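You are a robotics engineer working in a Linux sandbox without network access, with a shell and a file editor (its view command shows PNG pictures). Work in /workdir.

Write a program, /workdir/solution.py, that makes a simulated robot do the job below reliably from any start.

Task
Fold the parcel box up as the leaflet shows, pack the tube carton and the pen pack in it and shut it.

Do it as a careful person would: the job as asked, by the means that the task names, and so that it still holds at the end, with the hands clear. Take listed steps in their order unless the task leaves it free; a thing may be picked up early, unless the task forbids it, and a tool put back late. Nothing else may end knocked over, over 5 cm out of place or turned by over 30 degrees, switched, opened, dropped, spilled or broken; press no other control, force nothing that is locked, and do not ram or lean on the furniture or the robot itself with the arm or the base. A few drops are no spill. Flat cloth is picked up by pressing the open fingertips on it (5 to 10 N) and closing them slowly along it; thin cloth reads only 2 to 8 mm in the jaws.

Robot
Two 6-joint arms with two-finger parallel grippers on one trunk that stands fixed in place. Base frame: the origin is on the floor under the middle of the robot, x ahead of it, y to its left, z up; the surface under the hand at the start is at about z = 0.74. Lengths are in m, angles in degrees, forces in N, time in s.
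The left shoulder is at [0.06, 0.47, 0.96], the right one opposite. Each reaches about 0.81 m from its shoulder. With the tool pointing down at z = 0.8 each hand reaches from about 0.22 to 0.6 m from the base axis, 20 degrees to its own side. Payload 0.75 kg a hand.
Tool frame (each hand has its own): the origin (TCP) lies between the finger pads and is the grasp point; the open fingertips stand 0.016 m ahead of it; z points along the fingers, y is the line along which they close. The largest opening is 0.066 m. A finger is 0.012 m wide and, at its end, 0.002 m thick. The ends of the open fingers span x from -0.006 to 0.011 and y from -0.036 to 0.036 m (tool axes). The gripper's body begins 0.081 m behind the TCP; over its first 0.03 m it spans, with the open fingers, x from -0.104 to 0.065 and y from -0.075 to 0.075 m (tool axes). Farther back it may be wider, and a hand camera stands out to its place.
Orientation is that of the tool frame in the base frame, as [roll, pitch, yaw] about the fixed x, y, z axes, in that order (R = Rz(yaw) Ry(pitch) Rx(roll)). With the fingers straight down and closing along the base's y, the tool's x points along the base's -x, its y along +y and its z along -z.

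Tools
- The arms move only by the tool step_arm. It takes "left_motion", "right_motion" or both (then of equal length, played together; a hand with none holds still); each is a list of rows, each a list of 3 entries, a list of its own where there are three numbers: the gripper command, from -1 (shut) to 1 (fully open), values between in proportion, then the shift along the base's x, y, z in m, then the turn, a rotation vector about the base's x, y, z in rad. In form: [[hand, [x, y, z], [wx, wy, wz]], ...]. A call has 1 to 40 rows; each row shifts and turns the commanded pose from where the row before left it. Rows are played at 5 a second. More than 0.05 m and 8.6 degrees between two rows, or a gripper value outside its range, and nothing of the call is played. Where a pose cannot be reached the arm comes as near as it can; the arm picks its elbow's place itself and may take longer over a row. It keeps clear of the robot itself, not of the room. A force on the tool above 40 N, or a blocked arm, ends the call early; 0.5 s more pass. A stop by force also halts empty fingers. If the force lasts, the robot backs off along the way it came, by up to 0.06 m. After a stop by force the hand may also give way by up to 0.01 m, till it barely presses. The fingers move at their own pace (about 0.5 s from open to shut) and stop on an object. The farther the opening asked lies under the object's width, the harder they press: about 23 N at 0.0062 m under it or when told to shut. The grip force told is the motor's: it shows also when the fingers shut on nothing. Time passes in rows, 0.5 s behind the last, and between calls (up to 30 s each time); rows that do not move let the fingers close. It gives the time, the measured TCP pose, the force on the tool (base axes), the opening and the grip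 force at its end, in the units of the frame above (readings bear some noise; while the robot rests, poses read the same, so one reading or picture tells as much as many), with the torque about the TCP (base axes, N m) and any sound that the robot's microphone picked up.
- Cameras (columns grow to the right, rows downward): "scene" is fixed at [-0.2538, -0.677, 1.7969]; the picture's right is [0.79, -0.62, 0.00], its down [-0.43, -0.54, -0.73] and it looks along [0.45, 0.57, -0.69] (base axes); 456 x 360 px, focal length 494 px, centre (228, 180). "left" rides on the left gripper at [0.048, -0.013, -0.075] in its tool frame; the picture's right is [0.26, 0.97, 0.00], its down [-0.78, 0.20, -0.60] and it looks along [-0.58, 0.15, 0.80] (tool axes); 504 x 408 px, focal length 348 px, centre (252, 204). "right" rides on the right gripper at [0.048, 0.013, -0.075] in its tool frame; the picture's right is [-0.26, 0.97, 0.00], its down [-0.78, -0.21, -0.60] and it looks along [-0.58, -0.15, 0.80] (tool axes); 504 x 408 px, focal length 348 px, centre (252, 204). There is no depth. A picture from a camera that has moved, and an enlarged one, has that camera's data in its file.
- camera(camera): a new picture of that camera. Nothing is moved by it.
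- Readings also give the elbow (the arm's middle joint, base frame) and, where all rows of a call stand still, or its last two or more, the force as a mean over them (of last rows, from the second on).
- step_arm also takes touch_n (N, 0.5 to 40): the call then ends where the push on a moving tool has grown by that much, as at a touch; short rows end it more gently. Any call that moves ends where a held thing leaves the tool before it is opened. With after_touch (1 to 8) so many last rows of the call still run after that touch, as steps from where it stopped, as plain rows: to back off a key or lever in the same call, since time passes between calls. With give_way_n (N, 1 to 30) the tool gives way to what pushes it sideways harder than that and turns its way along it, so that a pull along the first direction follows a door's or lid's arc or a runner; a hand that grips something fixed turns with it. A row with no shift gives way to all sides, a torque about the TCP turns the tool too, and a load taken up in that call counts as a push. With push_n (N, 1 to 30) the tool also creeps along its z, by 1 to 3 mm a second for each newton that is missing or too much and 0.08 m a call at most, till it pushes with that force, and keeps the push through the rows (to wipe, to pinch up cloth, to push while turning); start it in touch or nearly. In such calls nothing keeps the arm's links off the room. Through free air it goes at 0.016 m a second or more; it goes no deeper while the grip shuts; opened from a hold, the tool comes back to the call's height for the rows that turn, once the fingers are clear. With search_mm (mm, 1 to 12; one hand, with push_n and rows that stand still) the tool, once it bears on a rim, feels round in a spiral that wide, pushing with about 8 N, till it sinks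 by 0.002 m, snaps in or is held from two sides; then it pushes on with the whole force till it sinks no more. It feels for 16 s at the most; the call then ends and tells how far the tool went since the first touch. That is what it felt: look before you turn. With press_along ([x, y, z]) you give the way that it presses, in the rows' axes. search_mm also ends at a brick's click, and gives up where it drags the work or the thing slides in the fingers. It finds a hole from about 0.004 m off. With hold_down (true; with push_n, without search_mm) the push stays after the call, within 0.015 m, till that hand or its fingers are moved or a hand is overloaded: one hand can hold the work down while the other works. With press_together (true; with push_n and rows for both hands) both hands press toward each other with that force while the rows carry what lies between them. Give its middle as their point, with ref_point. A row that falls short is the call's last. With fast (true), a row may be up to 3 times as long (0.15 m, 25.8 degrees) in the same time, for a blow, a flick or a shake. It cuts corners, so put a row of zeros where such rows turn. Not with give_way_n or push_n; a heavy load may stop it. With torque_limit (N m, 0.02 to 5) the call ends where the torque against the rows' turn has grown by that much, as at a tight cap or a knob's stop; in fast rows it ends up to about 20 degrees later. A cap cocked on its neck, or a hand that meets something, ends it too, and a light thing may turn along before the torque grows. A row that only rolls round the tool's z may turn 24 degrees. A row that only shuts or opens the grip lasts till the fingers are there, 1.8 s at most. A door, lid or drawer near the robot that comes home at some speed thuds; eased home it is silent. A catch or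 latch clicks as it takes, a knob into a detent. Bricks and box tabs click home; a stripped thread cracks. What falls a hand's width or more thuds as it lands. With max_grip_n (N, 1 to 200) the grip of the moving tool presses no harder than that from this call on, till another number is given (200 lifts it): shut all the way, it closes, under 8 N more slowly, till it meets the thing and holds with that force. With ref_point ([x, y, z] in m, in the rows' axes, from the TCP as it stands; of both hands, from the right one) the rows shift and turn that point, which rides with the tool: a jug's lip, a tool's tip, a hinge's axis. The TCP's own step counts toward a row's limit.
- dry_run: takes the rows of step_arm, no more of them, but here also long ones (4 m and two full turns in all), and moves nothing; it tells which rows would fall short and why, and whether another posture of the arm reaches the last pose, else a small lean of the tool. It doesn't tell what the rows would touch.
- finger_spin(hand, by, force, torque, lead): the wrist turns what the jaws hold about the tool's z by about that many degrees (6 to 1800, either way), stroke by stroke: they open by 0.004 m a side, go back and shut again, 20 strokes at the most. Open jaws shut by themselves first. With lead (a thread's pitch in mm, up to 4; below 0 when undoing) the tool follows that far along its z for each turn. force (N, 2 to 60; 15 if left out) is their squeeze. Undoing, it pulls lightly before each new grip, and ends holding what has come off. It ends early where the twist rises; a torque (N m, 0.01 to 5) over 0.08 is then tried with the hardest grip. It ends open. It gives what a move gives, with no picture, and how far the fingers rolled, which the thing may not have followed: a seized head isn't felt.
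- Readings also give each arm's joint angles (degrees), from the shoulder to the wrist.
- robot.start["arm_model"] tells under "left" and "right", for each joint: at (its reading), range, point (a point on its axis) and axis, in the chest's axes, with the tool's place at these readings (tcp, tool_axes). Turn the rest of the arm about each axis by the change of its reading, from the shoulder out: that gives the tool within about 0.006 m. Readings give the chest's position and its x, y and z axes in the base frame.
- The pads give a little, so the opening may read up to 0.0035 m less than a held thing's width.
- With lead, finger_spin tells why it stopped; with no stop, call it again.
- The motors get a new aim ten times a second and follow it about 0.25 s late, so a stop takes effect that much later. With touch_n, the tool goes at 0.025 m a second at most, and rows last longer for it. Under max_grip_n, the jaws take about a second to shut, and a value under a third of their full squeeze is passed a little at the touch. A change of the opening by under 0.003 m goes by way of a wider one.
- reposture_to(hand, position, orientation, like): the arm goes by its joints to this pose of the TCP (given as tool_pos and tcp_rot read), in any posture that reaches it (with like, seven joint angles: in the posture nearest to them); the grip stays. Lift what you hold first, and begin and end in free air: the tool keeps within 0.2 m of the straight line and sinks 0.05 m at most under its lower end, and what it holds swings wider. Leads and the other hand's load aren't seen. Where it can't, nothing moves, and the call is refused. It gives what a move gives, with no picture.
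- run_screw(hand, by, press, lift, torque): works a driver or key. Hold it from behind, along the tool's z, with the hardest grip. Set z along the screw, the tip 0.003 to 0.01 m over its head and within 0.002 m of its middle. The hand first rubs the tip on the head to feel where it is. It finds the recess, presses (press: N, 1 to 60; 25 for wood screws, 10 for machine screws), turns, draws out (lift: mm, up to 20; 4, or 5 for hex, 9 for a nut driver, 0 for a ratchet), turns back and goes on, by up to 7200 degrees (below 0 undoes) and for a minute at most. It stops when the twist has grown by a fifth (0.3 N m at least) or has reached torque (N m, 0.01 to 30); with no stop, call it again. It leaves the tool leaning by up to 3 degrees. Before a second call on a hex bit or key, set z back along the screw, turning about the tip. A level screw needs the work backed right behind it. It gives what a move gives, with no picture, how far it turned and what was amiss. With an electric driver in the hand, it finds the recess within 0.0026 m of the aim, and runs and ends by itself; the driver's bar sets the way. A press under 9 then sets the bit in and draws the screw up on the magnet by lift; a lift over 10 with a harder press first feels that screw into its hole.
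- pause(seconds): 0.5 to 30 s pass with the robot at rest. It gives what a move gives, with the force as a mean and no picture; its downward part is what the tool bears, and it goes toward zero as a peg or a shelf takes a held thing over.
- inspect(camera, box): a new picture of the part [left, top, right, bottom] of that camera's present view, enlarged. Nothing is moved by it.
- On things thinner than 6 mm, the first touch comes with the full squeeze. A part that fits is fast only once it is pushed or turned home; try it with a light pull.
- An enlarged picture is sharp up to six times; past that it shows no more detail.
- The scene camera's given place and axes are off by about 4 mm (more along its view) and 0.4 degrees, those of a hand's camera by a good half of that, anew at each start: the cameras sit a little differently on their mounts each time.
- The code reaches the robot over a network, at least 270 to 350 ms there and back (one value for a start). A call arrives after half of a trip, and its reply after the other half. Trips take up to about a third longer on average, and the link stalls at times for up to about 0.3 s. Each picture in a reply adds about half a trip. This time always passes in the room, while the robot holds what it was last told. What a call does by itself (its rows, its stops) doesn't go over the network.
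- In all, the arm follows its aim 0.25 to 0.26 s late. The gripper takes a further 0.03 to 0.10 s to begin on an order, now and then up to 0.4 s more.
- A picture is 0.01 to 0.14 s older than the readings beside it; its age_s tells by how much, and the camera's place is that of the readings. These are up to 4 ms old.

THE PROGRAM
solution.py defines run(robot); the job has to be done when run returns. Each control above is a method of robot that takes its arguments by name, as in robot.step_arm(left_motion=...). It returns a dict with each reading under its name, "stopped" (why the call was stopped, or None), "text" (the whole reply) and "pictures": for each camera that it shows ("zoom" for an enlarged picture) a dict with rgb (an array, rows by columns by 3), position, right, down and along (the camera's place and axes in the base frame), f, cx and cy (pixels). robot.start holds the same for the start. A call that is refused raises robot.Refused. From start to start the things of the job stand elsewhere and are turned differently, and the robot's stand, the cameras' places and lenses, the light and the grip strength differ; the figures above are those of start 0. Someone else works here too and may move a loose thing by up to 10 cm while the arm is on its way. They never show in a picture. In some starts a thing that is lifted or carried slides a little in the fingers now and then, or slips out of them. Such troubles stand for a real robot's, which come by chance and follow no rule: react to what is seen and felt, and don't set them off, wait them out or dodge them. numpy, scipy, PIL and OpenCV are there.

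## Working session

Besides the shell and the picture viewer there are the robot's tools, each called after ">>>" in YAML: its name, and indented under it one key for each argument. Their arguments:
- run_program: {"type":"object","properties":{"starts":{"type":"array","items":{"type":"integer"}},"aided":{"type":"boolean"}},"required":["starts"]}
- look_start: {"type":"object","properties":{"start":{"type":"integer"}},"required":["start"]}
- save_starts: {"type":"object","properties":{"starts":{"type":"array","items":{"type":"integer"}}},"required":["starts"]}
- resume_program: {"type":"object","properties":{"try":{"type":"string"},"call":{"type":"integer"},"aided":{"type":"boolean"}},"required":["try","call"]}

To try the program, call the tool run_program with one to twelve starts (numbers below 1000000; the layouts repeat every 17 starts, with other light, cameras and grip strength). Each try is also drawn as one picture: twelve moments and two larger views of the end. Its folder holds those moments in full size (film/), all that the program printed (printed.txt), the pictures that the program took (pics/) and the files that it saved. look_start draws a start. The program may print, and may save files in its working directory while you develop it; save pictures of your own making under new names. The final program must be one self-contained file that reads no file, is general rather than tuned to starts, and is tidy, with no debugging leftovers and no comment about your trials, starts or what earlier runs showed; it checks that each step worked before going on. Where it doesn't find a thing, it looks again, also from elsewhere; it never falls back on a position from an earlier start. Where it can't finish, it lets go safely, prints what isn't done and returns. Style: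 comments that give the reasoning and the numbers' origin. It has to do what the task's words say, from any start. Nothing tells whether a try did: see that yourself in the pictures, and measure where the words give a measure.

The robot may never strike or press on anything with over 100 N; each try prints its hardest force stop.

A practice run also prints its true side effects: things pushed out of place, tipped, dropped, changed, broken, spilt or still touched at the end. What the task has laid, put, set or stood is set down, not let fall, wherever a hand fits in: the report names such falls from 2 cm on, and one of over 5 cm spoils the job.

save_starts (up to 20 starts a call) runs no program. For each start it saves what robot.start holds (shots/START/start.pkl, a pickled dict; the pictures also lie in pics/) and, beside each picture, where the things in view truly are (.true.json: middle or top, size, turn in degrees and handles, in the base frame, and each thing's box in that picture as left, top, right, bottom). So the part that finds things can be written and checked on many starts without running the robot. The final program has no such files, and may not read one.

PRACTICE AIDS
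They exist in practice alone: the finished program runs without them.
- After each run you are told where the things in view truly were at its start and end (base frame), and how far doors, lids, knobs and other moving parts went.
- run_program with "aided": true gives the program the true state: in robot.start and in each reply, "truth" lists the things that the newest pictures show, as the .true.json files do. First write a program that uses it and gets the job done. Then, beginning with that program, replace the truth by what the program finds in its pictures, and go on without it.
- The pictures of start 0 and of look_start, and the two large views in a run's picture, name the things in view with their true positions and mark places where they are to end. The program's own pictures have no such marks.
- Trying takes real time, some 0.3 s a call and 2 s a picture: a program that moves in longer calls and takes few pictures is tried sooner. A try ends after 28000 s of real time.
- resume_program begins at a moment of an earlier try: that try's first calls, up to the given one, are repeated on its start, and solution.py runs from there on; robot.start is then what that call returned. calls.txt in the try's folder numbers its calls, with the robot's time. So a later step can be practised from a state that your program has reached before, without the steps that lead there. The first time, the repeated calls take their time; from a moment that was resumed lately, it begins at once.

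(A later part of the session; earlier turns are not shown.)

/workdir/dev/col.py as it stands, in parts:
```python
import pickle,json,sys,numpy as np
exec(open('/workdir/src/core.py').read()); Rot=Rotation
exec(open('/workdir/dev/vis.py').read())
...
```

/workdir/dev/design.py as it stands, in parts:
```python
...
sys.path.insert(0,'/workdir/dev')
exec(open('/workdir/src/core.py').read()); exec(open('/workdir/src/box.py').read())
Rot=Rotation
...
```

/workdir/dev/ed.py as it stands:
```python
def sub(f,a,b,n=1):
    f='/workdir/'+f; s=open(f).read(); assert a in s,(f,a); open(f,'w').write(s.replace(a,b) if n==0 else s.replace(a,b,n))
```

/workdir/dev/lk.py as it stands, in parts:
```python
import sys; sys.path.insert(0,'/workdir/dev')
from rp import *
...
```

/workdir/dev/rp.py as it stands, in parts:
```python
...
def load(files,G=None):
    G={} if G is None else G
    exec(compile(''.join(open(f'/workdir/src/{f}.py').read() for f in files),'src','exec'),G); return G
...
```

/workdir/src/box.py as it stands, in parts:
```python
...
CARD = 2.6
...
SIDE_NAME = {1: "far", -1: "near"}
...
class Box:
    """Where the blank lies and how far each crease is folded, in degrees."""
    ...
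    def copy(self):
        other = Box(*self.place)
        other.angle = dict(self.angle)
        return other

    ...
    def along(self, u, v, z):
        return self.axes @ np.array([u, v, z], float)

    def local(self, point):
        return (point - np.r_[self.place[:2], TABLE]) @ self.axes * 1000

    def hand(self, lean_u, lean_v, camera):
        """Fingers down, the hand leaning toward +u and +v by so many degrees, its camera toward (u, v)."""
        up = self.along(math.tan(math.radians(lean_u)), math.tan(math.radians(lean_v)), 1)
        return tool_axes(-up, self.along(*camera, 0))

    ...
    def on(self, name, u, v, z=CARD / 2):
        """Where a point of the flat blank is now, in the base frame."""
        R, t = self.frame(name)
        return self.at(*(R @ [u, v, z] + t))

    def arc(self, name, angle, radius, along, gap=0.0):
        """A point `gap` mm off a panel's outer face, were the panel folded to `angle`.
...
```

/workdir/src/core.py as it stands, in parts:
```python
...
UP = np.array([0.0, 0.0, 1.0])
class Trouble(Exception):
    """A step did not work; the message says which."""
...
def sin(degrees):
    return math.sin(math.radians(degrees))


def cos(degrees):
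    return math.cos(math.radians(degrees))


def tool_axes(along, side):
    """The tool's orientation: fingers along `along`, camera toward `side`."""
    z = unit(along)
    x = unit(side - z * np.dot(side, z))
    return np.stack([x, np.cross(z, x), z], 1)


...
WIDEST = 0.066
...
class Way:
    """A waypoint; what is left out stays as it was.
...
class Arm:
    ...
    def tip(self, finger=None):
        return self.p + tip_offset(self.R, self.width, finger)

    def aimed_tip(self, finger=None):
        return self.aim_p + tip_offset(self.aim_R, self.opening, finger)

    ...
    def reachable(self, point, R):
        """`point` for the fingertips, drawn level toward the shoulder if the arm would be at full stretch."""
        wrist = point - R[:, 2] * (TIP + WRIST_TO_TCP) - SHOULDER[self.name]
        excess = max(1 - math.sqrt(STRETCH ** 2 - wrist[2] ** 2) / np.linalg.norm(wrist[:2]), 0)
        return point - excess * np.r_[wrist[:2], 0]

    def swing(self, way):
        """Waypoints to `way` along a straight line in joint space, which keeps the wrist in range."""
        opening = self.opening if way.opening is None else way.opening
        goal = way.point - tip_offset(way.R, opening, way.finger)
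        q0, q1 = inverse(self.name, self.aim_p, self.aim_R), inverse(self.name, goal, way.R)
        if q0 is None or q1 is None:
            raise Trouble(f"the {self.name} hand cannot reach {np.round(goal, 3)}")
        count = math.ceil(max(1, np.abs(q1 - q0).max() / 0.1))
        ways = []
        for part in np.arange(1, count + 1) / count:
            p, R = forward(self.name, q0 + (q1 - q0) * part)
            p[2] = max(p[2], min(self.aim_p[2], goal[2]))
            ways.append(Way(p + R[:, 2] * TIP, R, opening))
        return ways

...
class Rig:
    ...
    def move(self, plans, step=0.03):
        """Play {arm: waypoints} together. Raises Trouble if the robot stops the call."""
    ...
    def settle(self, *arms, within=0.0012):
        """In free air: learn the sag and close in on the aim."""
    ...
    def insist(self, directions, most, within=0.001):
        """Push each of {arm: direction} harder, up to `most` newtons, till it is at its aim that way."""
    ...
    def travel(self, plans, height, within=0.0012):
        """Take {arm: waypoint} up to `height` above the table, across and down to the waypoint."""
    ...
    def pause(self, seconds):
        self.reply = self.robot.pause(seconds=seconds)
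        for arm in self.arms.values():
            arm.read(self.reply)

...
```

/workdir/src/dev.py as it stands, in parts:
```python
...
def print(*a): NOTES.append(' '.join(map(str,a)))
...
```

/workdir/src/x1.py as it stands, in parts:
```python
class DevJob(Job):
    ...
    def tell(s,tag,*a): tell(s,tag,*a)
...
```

```bash
cd /workdir; cp -r src src_v64; for k in 1 4 10 13 15 16; do grep -E "calibration|SOUND|^edge" runs/064_start$k/notes.txt | cut -c1-150; done; cat > /tmp/a.py <<'E'
import json,glob,numpy as np
for k in range(17):
    T={}
    for f in glob.glob(f'/workdir/shots/{k}/pics/*.true.json'):
        d=json.load(open(f)); d=d if isinstance(d,list) else d.get('things',d)
        for t in d: T[t['name']]=t
    print(k,'; '.join(f"{n}:{np.round(t.get('centre',t.get('top')),2)[:2].tolist()}{'' if 'yaw' not in t else round(t['yaw'])}" for n,t in T.items() if not n.startswith('parcel box ')))
E
python3 /tmp/a.py
```

```text
calibration 17 [0.7 0.9 0.9 1.1 0.8 1.5 1.1 1.4 0.9 1.3 1.2 1.2 1.7 1.2 0.7 1.2 1.2] [array([-0.4,  0.2, -0. ,  1.3, -0.4,  0.6]), array([ 0.3,  0. , 
edge 0.2575000000000001 [0.4 0.  1.4]
SOUND 292  1.0, 0.0], [-0.0005, 0.0, 1.0]] heard: click, click
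calibration 17 [0.7 0.6 0.7 0.9 1.  0.9 1.  0.5 1.2 0.8 0.6 0.5 0.9 0.5 0.9 0.7 0.5] [array([ 0. ,  0.2, -0.3, -0.4, -0.4,  2.9]), array([-0.8,  0.1, 
edge 0.17250000000000004 [0.4 0.1 1. ]
calibration 16 [0.9 0.8 0.4 0.7 0.6 1.1 0.4 1.2 1.5 0.9 0.7 0.9 1.1 1.1 1.  1. ] [array([ 0. ,  0. , -0.1, -0.7,  0.2, -0.2]), array([ 0.3, -0. ,  0.3
edge 0.17000000000000004 [0.3 0.1 1.5]
calibration 17 [0.6 0.7 0.8 0.5 0.6 0.7 0.8 0.6 0.7 0.7 0.8 0.4 1.6 0.6 0.8 1.  1.6] [array([ 0.2,  0. , -0.1, -1.3, -1.3,  0.7]), array([-0.7,  0. , 
edge 0.2575000000000001 [0.4 0.1 1.4]
SOUND 285  1.0, 0.0], [-0.0006, 0.0, 1.0]] heard: click, click
calibration 16 [0.3 0.5 0.7 0.6 0.5 1.  0.6 1.  1.  1.  0.6 1.2 1.1 0.9 1.2 0.8] [array([-0.5,  0.2, -0.3,  1.1, -1.7,  2.2]), array([-1.2, -0.2,  0.3
edge 0.17500000000000004 [ 0.4 -0.1 -1. ]
calibration 17 [0.6 0.4 0.9 0.5 0.5 0.6 1.2 0.6 0.9 1.1 0.9 0.2 0.8 0.8 0.8 0.8 0.9] [array([ 0. ,  0. , -0. ,  0.7,  0.5,  1. ]), array([ 1. , -0.1, 
edge 0.20500000000000007 [ 0.4 -0.1 -1.7]
SOUND 302 0.0001], [-0.0003, 0.0001, 1.0]] heard: click, click
0 parcel box:[0.35, 0.22]-174; tube carton:[0.38, 0.5]63; pen pack:[0.4, -0.31]-64
1 parcel box:[0.42, 0.03]172; tube carton:[0.35, 0.32]-64; pen pack:[0.44, -0.36]44
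2 parcel box:[0.45, 0.06]171; tube carton:[0.33, 0.38]-169; pen pack:[0.37, -0.33]126
3 parcel box:[0.36, 0.23]174; tube carton:[0.4, 0.49]114; pen pack:[0.37, -0.18]34
4 parcel box:[0.37, 0.1]147; tube carton:[0.34, 0.45]-32; pen pack:[0.4, -0.34]-98
5 parcel box:[0.44, 0.09]158; tube carton:[0.49, 0.34]-1; pen pack:[0.48, -0.4]-101
6 parcel box:[0.43, 0.04]158; tube carton:[0.37, 0.39]37; pen pack:[0.47, -0.34]-60
7 parcel box:[0.32, 0.05]-158; tube carton:[0.34, 0.37]-16; pen pack:[0.42, -0.4]73
8 parcel box:[0.44, 0.2]162; tube carton:[0.5, 0.48]7; pen pack:[0.39, -0.21]81
9 parcel box:[0.45, 0.13]170; tube carton:[0.54, 0.4]-158; pen pack:[0.54, -0.26]-7
10 parcel box:[0.29, 0.13]178; pen pack:[0.38, -0.25]85; yellow painting shirt:[0.64, 0.48]; washing basket:[0.64, 0.47]-90
11 parcel box:[0.36, 0.14]148; tube carton:[0.39, 0.4]-131; pen pack:[0.39, -0.27]-24
12 parcel box:[0.4, 0.11]148; tube carton:[0.51, 0.4]-112; pen pack:[0.34, -0.33]-57
13 parcel box:[0.42, 0.09]170; tube carton:[0.45, 0.34]-149; pen pack:[0.49, -0.32]-141
14 parcel box:[0.45, 0.07]173; tube carton:[0.45, 0.38]-24; pen pack:[0.36, -0.33]150
15 parcel box:[0.41, -0.08]30; tube carton:[0.33, 0.36]-30; pen pack:[0.34, -0.34]-99
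16 parcel box:[0.44, -0.09]-6; tube carton:[0.35, 0.36]-139; pen pack:[0.42, -0.43]-175
```

```bash
cd /workdir; cat > src/fold.py <<'E'
# ---------------------------------------------------------------------------
# Folding
# ---------------------------------------------------------------------------
# A crease yields at about 0.25 N m and springs back to about 0.7 of the angle
# that it was folded to, less 15 degrees: to stand square, a panel has to go to
# 145 degrees or more. Creep under load adds some degrees. Points are given as
# (u, v, z) in the box's frame, in mm, and forces in N.

NO_PUSH = np.zeros(3)
HOLD_N = 18         # the table's friction (0.45) then holds the blank against 8 N
PARK = {"left": np.array([0.25, 0.50, 0.98]), "right": np.array([0.25, -0.45, 0.98])}
DOWN = tool_axes(-UP, np.array([-1.0, 0, 0]))
SHUT = [Way(opening=0, rows=1), Way(rows=3)]    # the jaws take three rows to get there


def opened(opening):
    return [Way(opening=opening, rows=1), Way(rows=2)]


class Folder:
    """The moves that fold the blank. One hand holds it down while the other works.

    Each move notes in the box the angles that it should have left; a look has to confirm them.
    """

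    def __init__(self, rig):
        self.rig, self.box = rig, None

    def hand(self, end):
        """The hand at the front wall's end (1) or at the lid's end (-1) of the blank."""
        return self.rig.arms["left" if end * self.box.flip > 0 else "right"]

    def park(self, *arms):
        self.rig.travel({arm: Way(PARK[arm.name], DOWN) for arm in arms or self.rig.arms.values()}, 0.2, within=1)

    def press(self, arm, u, v, force=HOLD_N):
        """From just above, set the shut fingertips on the card and bear down."""
        self.rig.move({arm: [Way(self.box.at(u, v, CARD + 5)), Way(push=-force * UP), Way(rows=2)]}, 0.004)

    def hold(self, holder, u, v, lean=-42, force=13):
        """Set the holding hand down at (u, v), leaning out of the other's way, or move it there."""
        box, rig = self.box, self.rig
        above = Way(box.at(u, v, 18), box.hand(0, lean), 0)
        if holder.push.any():
            rig.move({holder: [Way(push=NO_PUSH), Way(holder.aimed_tip() + 0.012 * UP), above]}, 0.015)
            rig.settle(holder, within=0.002)
        else:
            rig.travel({holder: above}, 0.08, within=0.002)
        self.press(holder, u, v, force)

    def release(self, arm):
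        """Stop bearing down and lift the fingertips clear."""
        self.rig.move({arm: [Way(push=NO_PUSH), Way(arm.aimed_tip() + 0.012 * UP)]}, 0.01)

    def grip(self, arm, what):
        """Shut the jaws on card, which reads 1.6 mm or more in them."""
        self.rig.move({arm: [Way(opening=0, push=NO_PUSH, rows=1), Way(rows=3)]})
        if arm.width < 0.001:
            raise Trouble(f"the {what} is not in the jaws")

    def drag(self, place):
        """Slide the open blank to a new place under the fingertips of both hands, or of the one that reaches it."""
        box, rig = self.box, self.rig
        spots = {arm: v for arm, v in ((self.hand(1), 35), (self.hand(-1), -215)) if arm.reaches(box.at(0, v, 0), DOWN)}
        if not spots:
            raise Trouble("the blank is out of reach")
        rig.travel({arm: Way(box.at(0, v, 16), DOWN, 0) for arm, v in spots.items()}, 0.08, within=0.003)
        rig.move({arm: [Way(box.at(0, v, CARD + 3)), Way(push=-8 * UP), Way(rows=2)] for arm, v in spots.items()}, 0.004)
        self.tell("on", *spots)
        rows = math.ceil(max(np.linalg.norm(Box(*place).at(0, v, 0) - box.at(0, v, 0)) for v in spots.values()) / 0.008)
        plans = {}
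        for arm, v in spots.items():
            path = np.array([Box(*each).at(0, v, CARD + 3) for each in np.linspace(box.place, place, rows + 1)])
            plans[arm] = [Way(point, push=3.5 * step / max(np.linalg.norm(step), 0.001) - 8 * UP, rows=1)
                          for point, step in zip(path[1:], np.diff(path, axis=0))]
            plans[arm] += [Way(rows=2), Way(push=NO_PUSH, rows=3), Way(path[-1] + 0.02 * UP, rows=2)]
        rig.move(plans)
        box.place = place

    # The side walls. Card that lies flat gives no edge to get under, and a side
    # wall's crease is too stiff to be lifted by friction on its edge. An ear's
    # crease is a quarter as long: the ear is lifted first and serves as a handle.

    def grip_ear(self, s):
        """Prise up the front ear on the far (1) or the near (-1) side by its cut end, and grip it once it stands."""
        box, rig = self.box, self.rig
        arm, holder = self.hand(1), self.hand(-1)
        ear, out, spot = SIDE_NAME[s] + " front ear", box.along(0, 1, 0), (46 if s > 0 else -58, -25)

        def at(angle, radius=58):
            return box.arc(ear, angle, radius, 109 * s) + 0.0017 * UP

        rig.travel({arm: Way(at(0, 68) + 0.01 * UP, box.hand(0, 10), 0.045, finger=out),
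                    holder: Way(box.at(*spot, 16), box.hand(0, -42), 0)}, 0.08)
        self.press(holder, *spot)
        if box.angle[ear] < 15:
            # The finger bears on the table, so that it cannot miss the edge, and then
            # on the edge with 14 N, of which friction (0.4) gives enough to lift it.
            rig.move({arm: [Way(at(0, 63), finger=out), Way(push=-6 * UP)]}, 0.003)
            rig.move({arm: [Way(push=-5 * out - 6 * UP), Way(at(0), finger=out),
                            Way(push=-14 * out - 6 * UP, rows=3), Way(push=-14 * out, rows=3)],
                      holder: [Way(rows=3), Way(push=7 * out - HOLD_N * UP, rows=4)]}, 0.003)
            rig.move({arm: [Way(at(angle), finger=out, push=force * box.normal(ear, angle + 90) + 2.5 * box.normal(ear, angle))
                            for angle, force in ((14, 14), (28, 13), (40, 11), (50, 8))]}, 0.002)
            self.tell("prised", arm, holder)
            rig.move({arm: [Way(at(50, 66), finger=out, push=NO_PUSH), Way(box.at(109 * s, 146, 30), finger=out)],
                      holder: Way(push=-HOLD_N * UP, rows=4)}, 0.008)
        # The ear now rests at about 25 degrees: come in under it and stand it up between the jaws.
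        box.angle[ear] = 88
        rig.move({arm: [Way(box.at(109 * s, 146, 7), finger=out, rows=3), Way(box.at(109 * s, 130, 9), finger=out)]
                       + [Way(at(angle) - 0.018 * UP, finger=out, push=-2 * out) for angle in (40, 55)]
                       + [Way(box.on(ear, 109 * s, 119), box.hand(0, 0))]}, 0.005)
        self.grip(arm, ear)
        self.tell("gripped", arm)

    def pull_side(self, s):
        """Tip a side wall up by its gripped ear, so that it keeps a bend. The ear cannot turn in the pads."""
        box, rig = self.box, self.rig
        arm, holder = self.hand(1), self.hand(-1)
        side, ear = SIDE_NAME[s] + " side", SIDE_NAME[s] + " front ear"

        def at(angle, force):
            box.angle[side] = angle
            return Way(box.on(ear, 109 * s, 119), box.hand(-0.8 * angle * s, 0), push=force * box.normal(side, angle + 30))

        rig.move({arm: [at(angle, 4) for angle in (15, 30, 45, 60)],
                  holder: Way(push=box.along(2 * s, 0, -HOLD_N), rows=4)}, 0.004)
        self.tell("pulled", arm, holder)
        rig.move({arm: [at(30, 0), *opened(0.045), Way(box.at(80 * s, 85, 75))],
                  holder: Way(push=-HOLD_N * UP, rows=4)}, 0.008)
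        box.angle[side], box.angle[ear] = 25, 48

    def fold_side(self, s):
        box, rig = self.box, self.rig
        arm, holder = self.hand(1), self.hand(-1)
        side, out = SIDE_NAME[s] + " side", box.along(s, 0, 0)
        if box.angle[side] < 15:
            self.grip_ear(s)
            self.pull_side(s)
        self.hold(holder, -30 * s, 0, force=HOLD_N)
        rig.travel({arm: Way(box.at(144 * s, 60, 8), box.hand(8 * s, 0, (0, -s)), 0.06, finger=out)}, 0.075, within=0.002)
        rig.move({arm: [Way(box.arc(side, angle, 45, 60) - 0.012 * UP, finger=out, push=-force * out)
                        for angle, force in ((25, 2), (45, 5), (60, 7), (75, 7))]}, 0.005)
        self.tell("75", arm)

        # The bent ear would meet the base and block the wall at square. So the hand
        # rolls about the outer finger, and the inner one sweeps the ear straight again.
        def rolled(angle):
            return Way(box.at(s * (93 + 10 * sin(angle)), 66, 31), box.hand(0, 0, (-sin(angle), -s * cos(angle))), 0.045,
                       -8 * out, finger=box.along(s * cos(angle), -sin(angle), 0))

        rig.move({arm: [rolled(angle) for angle in (0, 15, 30, 45, 60, 75, 92)] + [Way(rows=2)]}, 0.003)
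        self.tell("straight", arm)
        rig.move({arm: [rolled(angle) for angle in range(60, -1, -15)]}, 0.006)

        # At 147 degrees the ears lie on the front and back walls: the side goes no farther.
        def over(angle, force, lift=0.0, opening=None):
            return Way(box.arc(side, angle, 33, 62) + (0.0017 + lift) * UP, opening=opening, finger=out,
                       push=force * box.normal(side, angle))

        rig.move({arm: [over(angle, 7, opening=0.025) for angle in np.linspace(90, 147, 7)] + [Way(rows=2)]}, 0.004)
        self.tell("over", arm)
        rig.insist({arm: box.normal(side, 147)}, 11, within=0.0015)
        rig.pause(8)
        self.tell(f"insisted {arm.push}", arm, holder)
        rig.move({arm: [over(angle, 0) for angle in np.linspace(147, 70, 7)] + [over(70, 0, 0.04)]}, 0.01)
        self.release(holder)
        box.angle[side], box.angle[SIDE_NAME[s] + " front ear"] = 87, -5

    def fold_ears(self, end, ears):
        """Grip each of `ears` at the front (1) or the back (-1), turn it in to 143 degrees and let it spring back."""
        box, rig = self.box, self.rig
        arm, holder = self.hand(end), self.hand(-end)
        spot, radius = (0, -50 * end), 39 if end > 0 else 34
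        for ear in ears:
            s = 1 if ear.startswith("far") else -1
            start = max(box.angle[ear], -10)

            def at(angle, opening=None, force=0.0):
                R = box.hand(0, 6 * end, (-sin(angle), s * end * cos(angle)))
                return Way(box.arc(ear, angle, radius, 113 * s, -CARD / 2), R, opening, force * box.normal(ear, angle))

            plans = {arm: at(start, 0.05)}
            if not holder.push.any():
                plans[holder] = Way(box.at(*spot, 16), box.hand(0, -40 * end), 0)
            rig.travel(plans, 0.07, within=0.002)
            if holder in plans:
                self.press(holder, *spot)
            self.grip(arm, ear)
            rig.move({arm: [at(angle, force=2) for angle in np.linspace(start + 10, 143, 12)] + [Way(rows=2)]}, 0.008)
            rig.pause(3)
            self.tell(ear, arm)
            box.angle[ear] = 83
            rig.move({arm: [at(angle) for angle in np.linspace(130, 85, 4)] + opened(0.03) + [Way(at(85).point + 0.045 * UP)]}, 0.014)
        self.release(holder)

    # The front wall. Its top and the inner wall are first creased into a hook on
    # the table; rolled on an upright wall they would push the ears over.

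    def curl_front(self):
        box, rig = self.box, self.rig
        arm, holder = self.hand(1), self.hand(-1)
        out = box.along(0, 1, 0)

        def at(roll, radius=36, u=0):
            return box.arc("top", roll, radius, u, np.interp(roll, [0, 90, 180], [1, 4, 7]))

        if box.angle["top"] < 25:
            # The blank is lifted by its near wall, so that a finger fits under the inner wall.
            # A leaning finger that touched the table would dig in: it stays 8 mm above it.
            wall = box.arc("near side", box.angle["near side"], 22, 0, -CARD / 2)
            rig.travel({holder: Way(wall, box.hand(0, -15, (0, -1)), 0.05),
                        arm: Way(box.at(-35, 195, 10), box.hand(0, 54), WIDEST, finger=out)}, 0.08)
            self.grip(holder, "near side")
            rig.move({holder: Way(wall + 0.036 * UP)}, 0.008)
            rig.move({arm: [Way(box.at(-35, 195, 8), finger=out), Way(box.at(-35, 157, 8), finger=out)]}, 0.008)
            rig.move({holder: [Way(wall + 0.006 * UP), *opened(0.04), Way(rows=1), Way(wall + 0.04 * UP)]}, 0.008)
            self.tell("down", holder, arm)
            self.hold(holder, 0, 113)
            rig.move({arm: [Way(at(roll, 36, -35), finger=out, push=8 * box.normal("top", roll)) for roll in range(15, 76, 15)]}, 0.004)
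            self.tell("roll 75", arm, holder)
            rig.move({arm: [Way(at(30, 36, -35), finger=out, push=NO_PUSH), Way(at(20, 85, -35), finger=out),
                            Way(at(15, 70), box.hand(0, 42), 0)]}, 0.012)
            rig.settle(arm, within=0.002)
        else:
            rig.travel({arm: Way(at(15, 70), box.hand(0, 42), 0)}, 0.08, within=0.002)
            self.hold(holder, 0, 113)
        rig.move({arm: [Way(at(15))] + [Way(at(roll), push=8 * box.normal("top", roll)) for roll in np.linspace(40, 110, 6)]
                       + [Way(rows=3)]}, 0.005)
        self.tell("roll 110", arm, holder)
        rig.move({arm: [Way(at(roll), push=NO_PUSH) for roll in (80, 45)] + [Way(box.at(0, 185, 28))]}, 0.01)
        self.release(holder)
        box.angle["top"] = 52

    def lift_hook(self):
        """Grip the hook and raise it, so that the front wall keeps a bend and a finger fits under it."""
        box, rig = self.box, self.rig
        arm, hook = self.hand(1), box.angle["top"]

        def at(front, radius, opening=None):
            box.angle["front"] = front
            lean = max(90 - hook - front, 0)
            return Way(box.arc("top", 90 - lean - front, radius, 0, -CARD / 2), box.hand(0, lean), opening)

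        rig.travel({arm: at(0, 65, 0.032)}, 0.09)
        rig.move({arm: at(0, 24)}, 0.006)
        self.grip(arm, "inner wall")
        rig.move({arm: [at(front, 24) for front in (10, 20, 30, 40, 48, 56)]}, 0.006)
        self.tell("hook up", arm)
        rig.move({arm: [at(40, 24), at(24, 24), *opened(0.032), Way(rows=1), at(24, 70)]}, 0.01)
        box.angle["front"] = 18

    def lock_front(self):
        """Roll the front wall over the ears between two fingers, and push its tabs into their slots."""
        box, rig = self.box, self.rig
        arm, holder = self.hand(1), self.hand(-1)
        out, hook = box.along(0, 1, 0), box.angle["top"]

        def hooked(front, roll):
            """Where the inner fingertip meets the inner wall, and the way that it pushes. Roll is top plus inner."""
            box.angle["front"], box.angle["top"] = front, min(roll - 5, 95)
            inner = roll - box.angle["top"]
            return box.arc("inner", inner, 31, 0), box.normal("inner", inner)

        def claw(front, roll, lean, squeeze=0.0):
            """The inner finger on the inner wall, the outer one behind the front wall."""
            (point, down), across = hooked(front, roll), box.along(0, cos(lean), -sin(lean))
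            normal = box.normal("front", front)
            width = ((box.arc("front", front, 0, 0) - point) @ normal) / (across @ normal)
            push = np.interp(roll, [52, 100], [0, 6]) * down + np.interp(roll, [52, 100, 180], [4, 1, 8]) * normal
            return Way(point + width * across, box.hand(0, lean), width - squeeze, push, finger=out)

        self.hold(holder, 0, -15)
        if box.angle["inner"] < 30:
            if box.angle["front"] < 12:
                self.lift_hook()
                rig.move({arm: Way(box.at(0, 185, 75))}, 0.01)
            else:
                rig.travel({arm: Way(box.at(0, 185, 75), box.hand(0, 20), 0.032)}, 0.1, within=0.003)
            rig.move({arm: [Way(box.at(0, 175, 60), box.hand(0, 55), 0.05, finger=-out),
                            Way(box.arc("top", hook, 36, 0, 14), finger=-out)]}, 0.01)
            rig.settle(arm)
            rig.move({arm: [Way(point, finger=-out, push=force * down)
                            for front, roll, force in ((20, 58, 0), (32, 78, 4), (45, 100, 7))
                            for point, down in [hooked(front, roll)]]}, 0.004)
            self.tell("hooked", arm, holder)
            # The hook is eased while the wall rises, to clear the ears' tips, and the
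            # wall waits at 80 degrees till the hook lies over them.
            rig.move({arm: [claw(*way) for way in ((47, 100, 56), (56, 88, 56), (66, 76, 56), (78, 70, 51),
                                                   (79, 85, 37), (80, 100, 22), (87, 98, 17), (88, 112, 8))]}, 0.003)
        else:
            # The wall has been rolled before and has sprung half open again.
            wide = claw(55, 115, 40, -0.012)
            rig.travel({arm: Way(wide.point - 0.04 * wide.R[:, 2], wide.R, wide.opening, finger=out)}, 0.1, within=0.002)
            rig.move({arm: [Way(wide.point, finger=out), claw(70, 115, 25), claw(88, 112, 8)]}, 0.003)
        self.tell("88/112", arm)
        rig.move({holder: [Way(push=NO_PUSH), Way(box.at(0, -10, 14)), Way(box.at(0, -80, 70))]}, 0.015)
        for way in ((89, 125, 2, 0.001), (90, 140, -3, 0.002), (90, 155, -6, 0.003), (90, 168, -6, 0.004), (90, 180, -6, 0.004)):
            rig.move({arm: claw(*way)}, 0.003)
        rig.move({arm: [Way(opening=0, push=NO_PUSH, rows=1), Way(rows=5)]})
        self.tell("pinched", arm)
        box.angle.update(front=90, top=85, inner=95)
        # The tabs ride on the base till the pinching fingers draw the inner wall down, with about 25 N.
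        start = arm.aimed_tip()
        for depth in range(4, 17, 2):
            rig.move({arm: [Way(start - depth / 1000 * UP, push=-1.3 * depth * UP), Way(rows=2)]}, 0.002)
            if "click" in rig.reply["text"] or arm.force[2] > 31:
                break
        rig.move({arm: [Way(start, push=NO_PUSH, rows=2), Way(rows=2), *opened(0.03), Way(box.at(0, 78, 70))]}, 0.01)
        self.tell("let go", arm)

    def seat_tabs(self):
        """Press on the wall's top over each tab, which drives it fully home."""
        box, rig = self.box, self.rig
        arm = self.hand(1)
        for u in -50, 50:
            rig.travel({arm: Way(box.at(u, 77, 58), box.hand(0, 0), 0)}, 0.058)
            rig.move({arm: [Way(box.at(u, 77, 51)), Way(push=-14 * UP), Way(rows=3)]}, 0.004)
            self.tell("seated", arm)
            self.release(arm)
        box.angle.update(top=90, inner=90)

    def grip_front(self):
        """Take the locked front wall in the jaws, as a handle for the whole box."""
        box, arm = self.box, self.hand(1)
        self.rig.travel({arm: Way(box.at(0, 78, 24), box.hand(0, 0), 0.04)}, 0.09, within=0.002)
        self.grip(arm, "front wall")

    def slide(self, place):
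        """Slide the box to a new place by its front wall."""
        box = self.box
        self.grip_front()
        box.place = place
        self.rig.move({self.hand(1): [Way(box.at(0, 78, 24), box.hand(0, 0)), Way(rows=2),
                                      *opened(0.04), Way(box.at(0, 78, 75))]}, 0.012)

    # The back wall and the lid. Raised all the way the back wall springs back to 38
    # degrees, where nothing would back the lid while its wings are folded. So it first
    # gets a slight bend, by which the lid hovers and a finger fits under wings and flap.

    def bend_back(self):
        box, rig = self.box, self.rig
        arm, holder = self.hand(-1), self.hand(1)
        out = box.along(0, -1, 0)
        rig.travel({arm: Way(box.at(0, -335, 9), box.hand(0, -54), WIDEST, finger=out)}, 0.08, within=0.002)
        self.grip_front()
        # Tilted by 6 degrees, the box lifts the flap's end off the table.
        rig.move({holder: [Way(box.at(0, 81, 25), box.hand(0, 6), rows=4), Way(rows=2)]})
        rig.move({arm: Way(box.at(0, -294, 9), finger=out)}, 0.008)
        rig.move({holder: [Way(box.at(0, 78, 24), box.hand(0, 0), rows=3), *opened(0.04)]})
        self.hold(holder, 0, -40, 10)
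        rig.move({arm: [Way(box.arc("back", angle, 205, 0), finger=out, push=2 * box.normal("back", angle))
                        for angle in range(8, 41, 8)] + [Way(rows=3)]}, 0.01)
        self.tell("bent", holder, arm)
        rig.move({arm: [Way(box.arc("back", 20, 205, 0), finger=out, push=NO_PUSH),
                        Way(box.at(0, -290, 20), finger=out), Way(box.at(0, -335, 20), finger=out)]}, 0.015)
        self.release(holder)
        box.angle["back"] = 8

    def pin_lid(self, u, v_outside, v_under, spot):
        """Lay a finger under the hovering lid's rim and press the lid flat. Gives the box as it then lies."""
        box, rig = self.box, self.rig
        arm, holder, out = self.hand(-1), self.hand(1), box.along(0, -1, 0)
        rig.travel({arm: Way(box.at(u, v_outside, 9), box.hand(0, -54), WIDEST, finger=out),
                    holder: Way(box.on("lid", *spot, 15), box.hand(0, 25), 0)}, 0.1, within=0.002)
        rig.move({arm: Way(box.at(u, v_under, 9), finger=out)}, 0.01)
        self.press(holder, *spot, 20)
        self.tell("flat", holder, arm)
        flat = box.copy()
        flat.angle.update(back=0, lid=0)
        return flat

    def unpin_lid(self, spot):
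        self.rig.move({self.hand(1): [Way(push=NO_PUSH), Way(self.box.on("lid", *spot, 18))]}, 0.01)

    def fold_wing(self, s):
        """Fold a wing to about 165 degrees: it then rests just past square and enters the box unguided."""
        rig, arm, holder = self.rig, self.hand(-1), self.hand(1)
        wing, spot = SIDE_NAME[s] + " wing", (35 * s, -205)
        box = self.pin_lid(123 * s, -290, -246, spot)
        rear, inward = box.along(0, -1, 0), box.along(-s, 0, 0)
        anchor = holder.tip() - box.at(0, 0, 0)

        def at(angle, force, gap=2):
            # The finger's flank, 8 mm beside its middle, bears on the wing's rear corner.
            point = box.arc(wing, angle, np.interp(angle, [45, 100], [30, 24]), -243, gap + 8 * sin(angle))
            return Way(point, push=force * box.normal(wing, angle), finger=rear)

        def fold(angles, force):
            # The arms are soft sideways: the holder pushes back, and tells how far the box has slid all the same.
            rig.move({arm: [at(angle, force) for angle in angles] + [Way(rows=2)],
                      holder: Way(push=box.along(6 * s, -3, -20), rows=4)}, 0.004)
            self.tell(f"{angles[-1]}", holder, arm)
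            box.place[:2] = (holder.tip() - anchor)[:2]
            rig.move({arm: [at(angles[-1], force), Way(rows=2)]}, 0.004)
            rig.insist({arm: inward}, 14, within=0.003)
            self.tell(f"  insisted {box.local(arm.aimed_tip())} {arm.push}", holder, arm)

        # The lower of the open fingers lifts the wing; the shut fingers, which clear the holder, fold it over.
        fold((45, 65, 85, 105), 9)
        rig.move({arm: [at(70, 0, 6), Way(box.at(131 * s, -243, 18), box.hand(0, -45), finger=rear),
                        Way(opening=0, finger=rear, rows=4), Way(box.at(131 * s, -243, 9), finger=rear), Way(rows=1)]}, 0.008)
        self.tell("shut", holder, arm)
        fold((55, 70, 90, 115), 8)
        fold((135, 156), 7)
        rig.move({arm: [at(angle, 0, 4) for angle in (135, 110, 85)]
                       + [Way(box.at(110 * s, -270, 50)), Way(box.at(110 * s, -315, 70))],
                  holder: Way(push=-20 * UP, rows=4)}, 0.01)
        self.box.place = box.place
        self.unpin_lid(spot)
        self.box.angle[wing] = 98

    def fold_flap(self):
        """Fold the flap so that it rests at 65 degrees: its spring against the front wall is what keeps the lid shut."""
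        rig, arm = self.rig, self.hand(-1)
        box = self.pin_lid(0, -335, -302, (0, -205))
        out = box.along(0, -1, 0)

        def at(angle, radius, gap, force, R=None):
            return Way(box.arc("flap", angle, radius, 0, gap), R, push=force * box.normal("flap", angle), finger=out)

        rig.move({arm: [at(angle, 23, 0, 7) for angle in (45, 65, 85)] + [Way(rows=2)]}, 0.003)
        self.tell("85", arm)
        rig.move({arm: [at(60, 25, 6, 0), at(30, 45, 6, 0), at(30, 50, 6, 0, box.hand(0, -45)),
                        Way(opening=0, finger=out, rows=4), Way(rows=2)]}, 0.008)
        rig.move({arm: [at(40, 25, 3, 0)] + [at(angle, 23, 2, 7) for angle in (60, 80, 100, 132)]}, 0.004)
        self.tell("over", arm)
        rig.move({arm: [at(angle, 26, 4, 0) for angle in (110, 85, 60)] + [Way(box.at(0, -305, 50)), Way(box.at(0, -315, 70))]}, 0.01)
        self.unpin_lid((0, -205))
        self.box.angle["flap"] = 66

    def steady(self):
        """Grip the near wall at its front end and bear down, with the hand leaning out of the lid's way."""
        box, rig, holder = self.box, self.rig, self.hand(1)
        rig.travel({holder: Way(box.at(-91.3, 27, 35), box.hand(0, 49, (0, 1)), 0.04)}, 0.09, within=0.002)
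        self.grip(holder, "near side")
        rig.move({holder: [Way(push=-10 * UP), Way(rows=2)]})

    def unsteady(self):
        self.rig.move({self.hand(1): [Way(push=NO_PUSH), *opened(0.025), Way(self.box.at(-91.3, 120, 100))]}, 0.015)

    def raise_back(self):
        """Lift the lid till the back wall stands square, and let it down to where the wall springs back."""
        box, rig = self.box, self.rig
        arm, out = self.hand(-1), box.along(0, -1, 0)
        self.steady()
        rig.travel({arm: Way(box.at(0, -335, 35), box.hand(0, -54), WIDEST, finger=out)}, 0.1, within=0.002)
        rig.move({arm: [Way(box.at(0, -292, 10), finger=out), Way(box.at(0, -260, 10), finger=out)]}, 0.01)

        def at(back, lid, gap=0):
            box.angle.update(back=back, lid=lid)
            return Way(box.arc("lid", lid, 128, 0, gap), finger=out)

        rig.move({arm: [at(*way) for way in ((15, 8), (30, 20), (45, 25), (60, 25), (75, 25), (90, 25))] + [Way(rows=3)]}, 0.012)
        self.tell("back up", arm)
        rig.move({arm: [at(75, 15), at(55, 10), at(38, 8, 15),
                        Way(at(38, 8, 15).point + 0.06 * out + 0.045 * UP, finger=out)]}, 0.015)
        self.unsteady()

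    def shut(self):
        """Bring the lid over, tuck its flap in behind the front wall and press it home."""
        box, rig = self.box, self.rig
        arm, tucker = self.hand(-1), self.hand(1)
        out, back0, lid0 = box.along(0, 1, 0), box.angle["back"], box.angle["lid"]
        self.steady()

        def at(back, lid, lean=45, gap=0):
            box.angle.update(back=max(back, back0), lid=max(lid, lid0))
            return Way(box.arc("lid", box.angle["lid"], 100, 0, gap), box.hand(0, -lean), 0)

        near = at(0, 0, 72, 15)
        rig.travel({arm: Way(near.point - 0.09 * near.R[:, 2], near.R, 0)}, 0.1, within=0.003)
        rig.move({arm: [near, at(48, 16, 72), at(62, 20, 65), at(76, 22, 58), at(90, 26, 50), at(90, 38), at(90, 49)]}, 0.008)
        self.tell("49", arm, tucker)
        # From here on the push on the lid holds the box down, and the steadying hand is in the flap's way.
        self.unsteady()
        rig.move({arm: [at(90, 55), at(90, 64)]}, 0.005)

        def claw(lid, flap, gap=0.0, force=None):
            """The inner finger on the lid, the outer one on the flap."""
            box.angle.update(back=88, lid=lid)
            return Way(box.arc("flap", flap, 25, 0, gap), box.hand(0, 25), 0.038,
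                       None if force is None else force * box.normal("flap", 100), finger=out)

        flap = box.angle["flap"]
        rig.travel({tucker: claw(54, flap, 4)}, 0.15, within=0.003)
        rig.move({tucker: [claw(71, flap, 2), Way(rows=2)]}, 0.006)
        rig.settle(tucker)
        self.tell("taken", arm, tucker)
        # The other hand is now free to back the box, which the push on the flap would slide away.
        rig.move({arm: [Way(box.at(0, -20, 110)), Way(box.at(0, -105, 75)), Way(box.at(0, -98, 38))]}, 0.015)
        rig.settle(arm)
        rig.move({arm: [Way(box.at(0, -83, 38)), Way(rows=2)]}, 0.004)
        rig.move({tucker: [claw(70, 85, 0, 2), claw(71, 105, 0, 3), Way(rows=2)], arm: Way(push=3 * out, rows=5)}, 0.003)
        rig.insist({arm: out, tucker: -out}, 8, within=0.0015)
        self.tell("flap in", arm, tucker)
        # At 80 degrees the flap's edge is 10 mm down behind the wall. The outer finger
        # lets it go and passes outside the wall, while the inner one takes the lid home.
        rig.move({tucker: [claw(76, 105), claw(80, 105), Way(rows=2)]}, 0.003)
        self.tell("80", arm, tucker)
        finger = tucker.aimed_tip(-out)
        rig.move({tucker: [Way(finger, box.hand(0, 8), 0.06, NO_PUSH, finger=-out, rows=7), Way(rows=2)]})
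        self.tell("eased", arm, tucker)
        rig.move({tucker: [Way(box.at(0, 36, 49), push=-4 * UP, finger=-out), Way(rows=2)]}, 0.003)
        rig.pause(8)
        self.tell("home", arm, tucker)
        rig.move({tucker: [Way(push=NO_PUSH), Way(box.at(0, 36, 90), finger=-out)]}, 0.008)
        self.tell("top off", arm, tucker)
        rig.move({arm: [Way(push=NO_PUSH), Way(box.at(0, -120, 50))]}, 0.008)
        self.tell("back off", arm, tucker)
        box.angle.update(back=88, lid=93, flap=85)
E
python3 - <<'E'
import sys; sys.path.insert(0,'/workdir/dev')
from ed import sub
sub('src/box.py','def hand(self, lean_u, lean_v, camera):','def hand(self, lean_u, lean_v, camera=(-1, 0)):')
sub('src/core.py','''    def swing(self, way):''','''    def reaches(self, point, R):
        return np.allclose(self.reachable(point, R), point)

    def swing(self, way):''')
E
```

```text
(no output)
```

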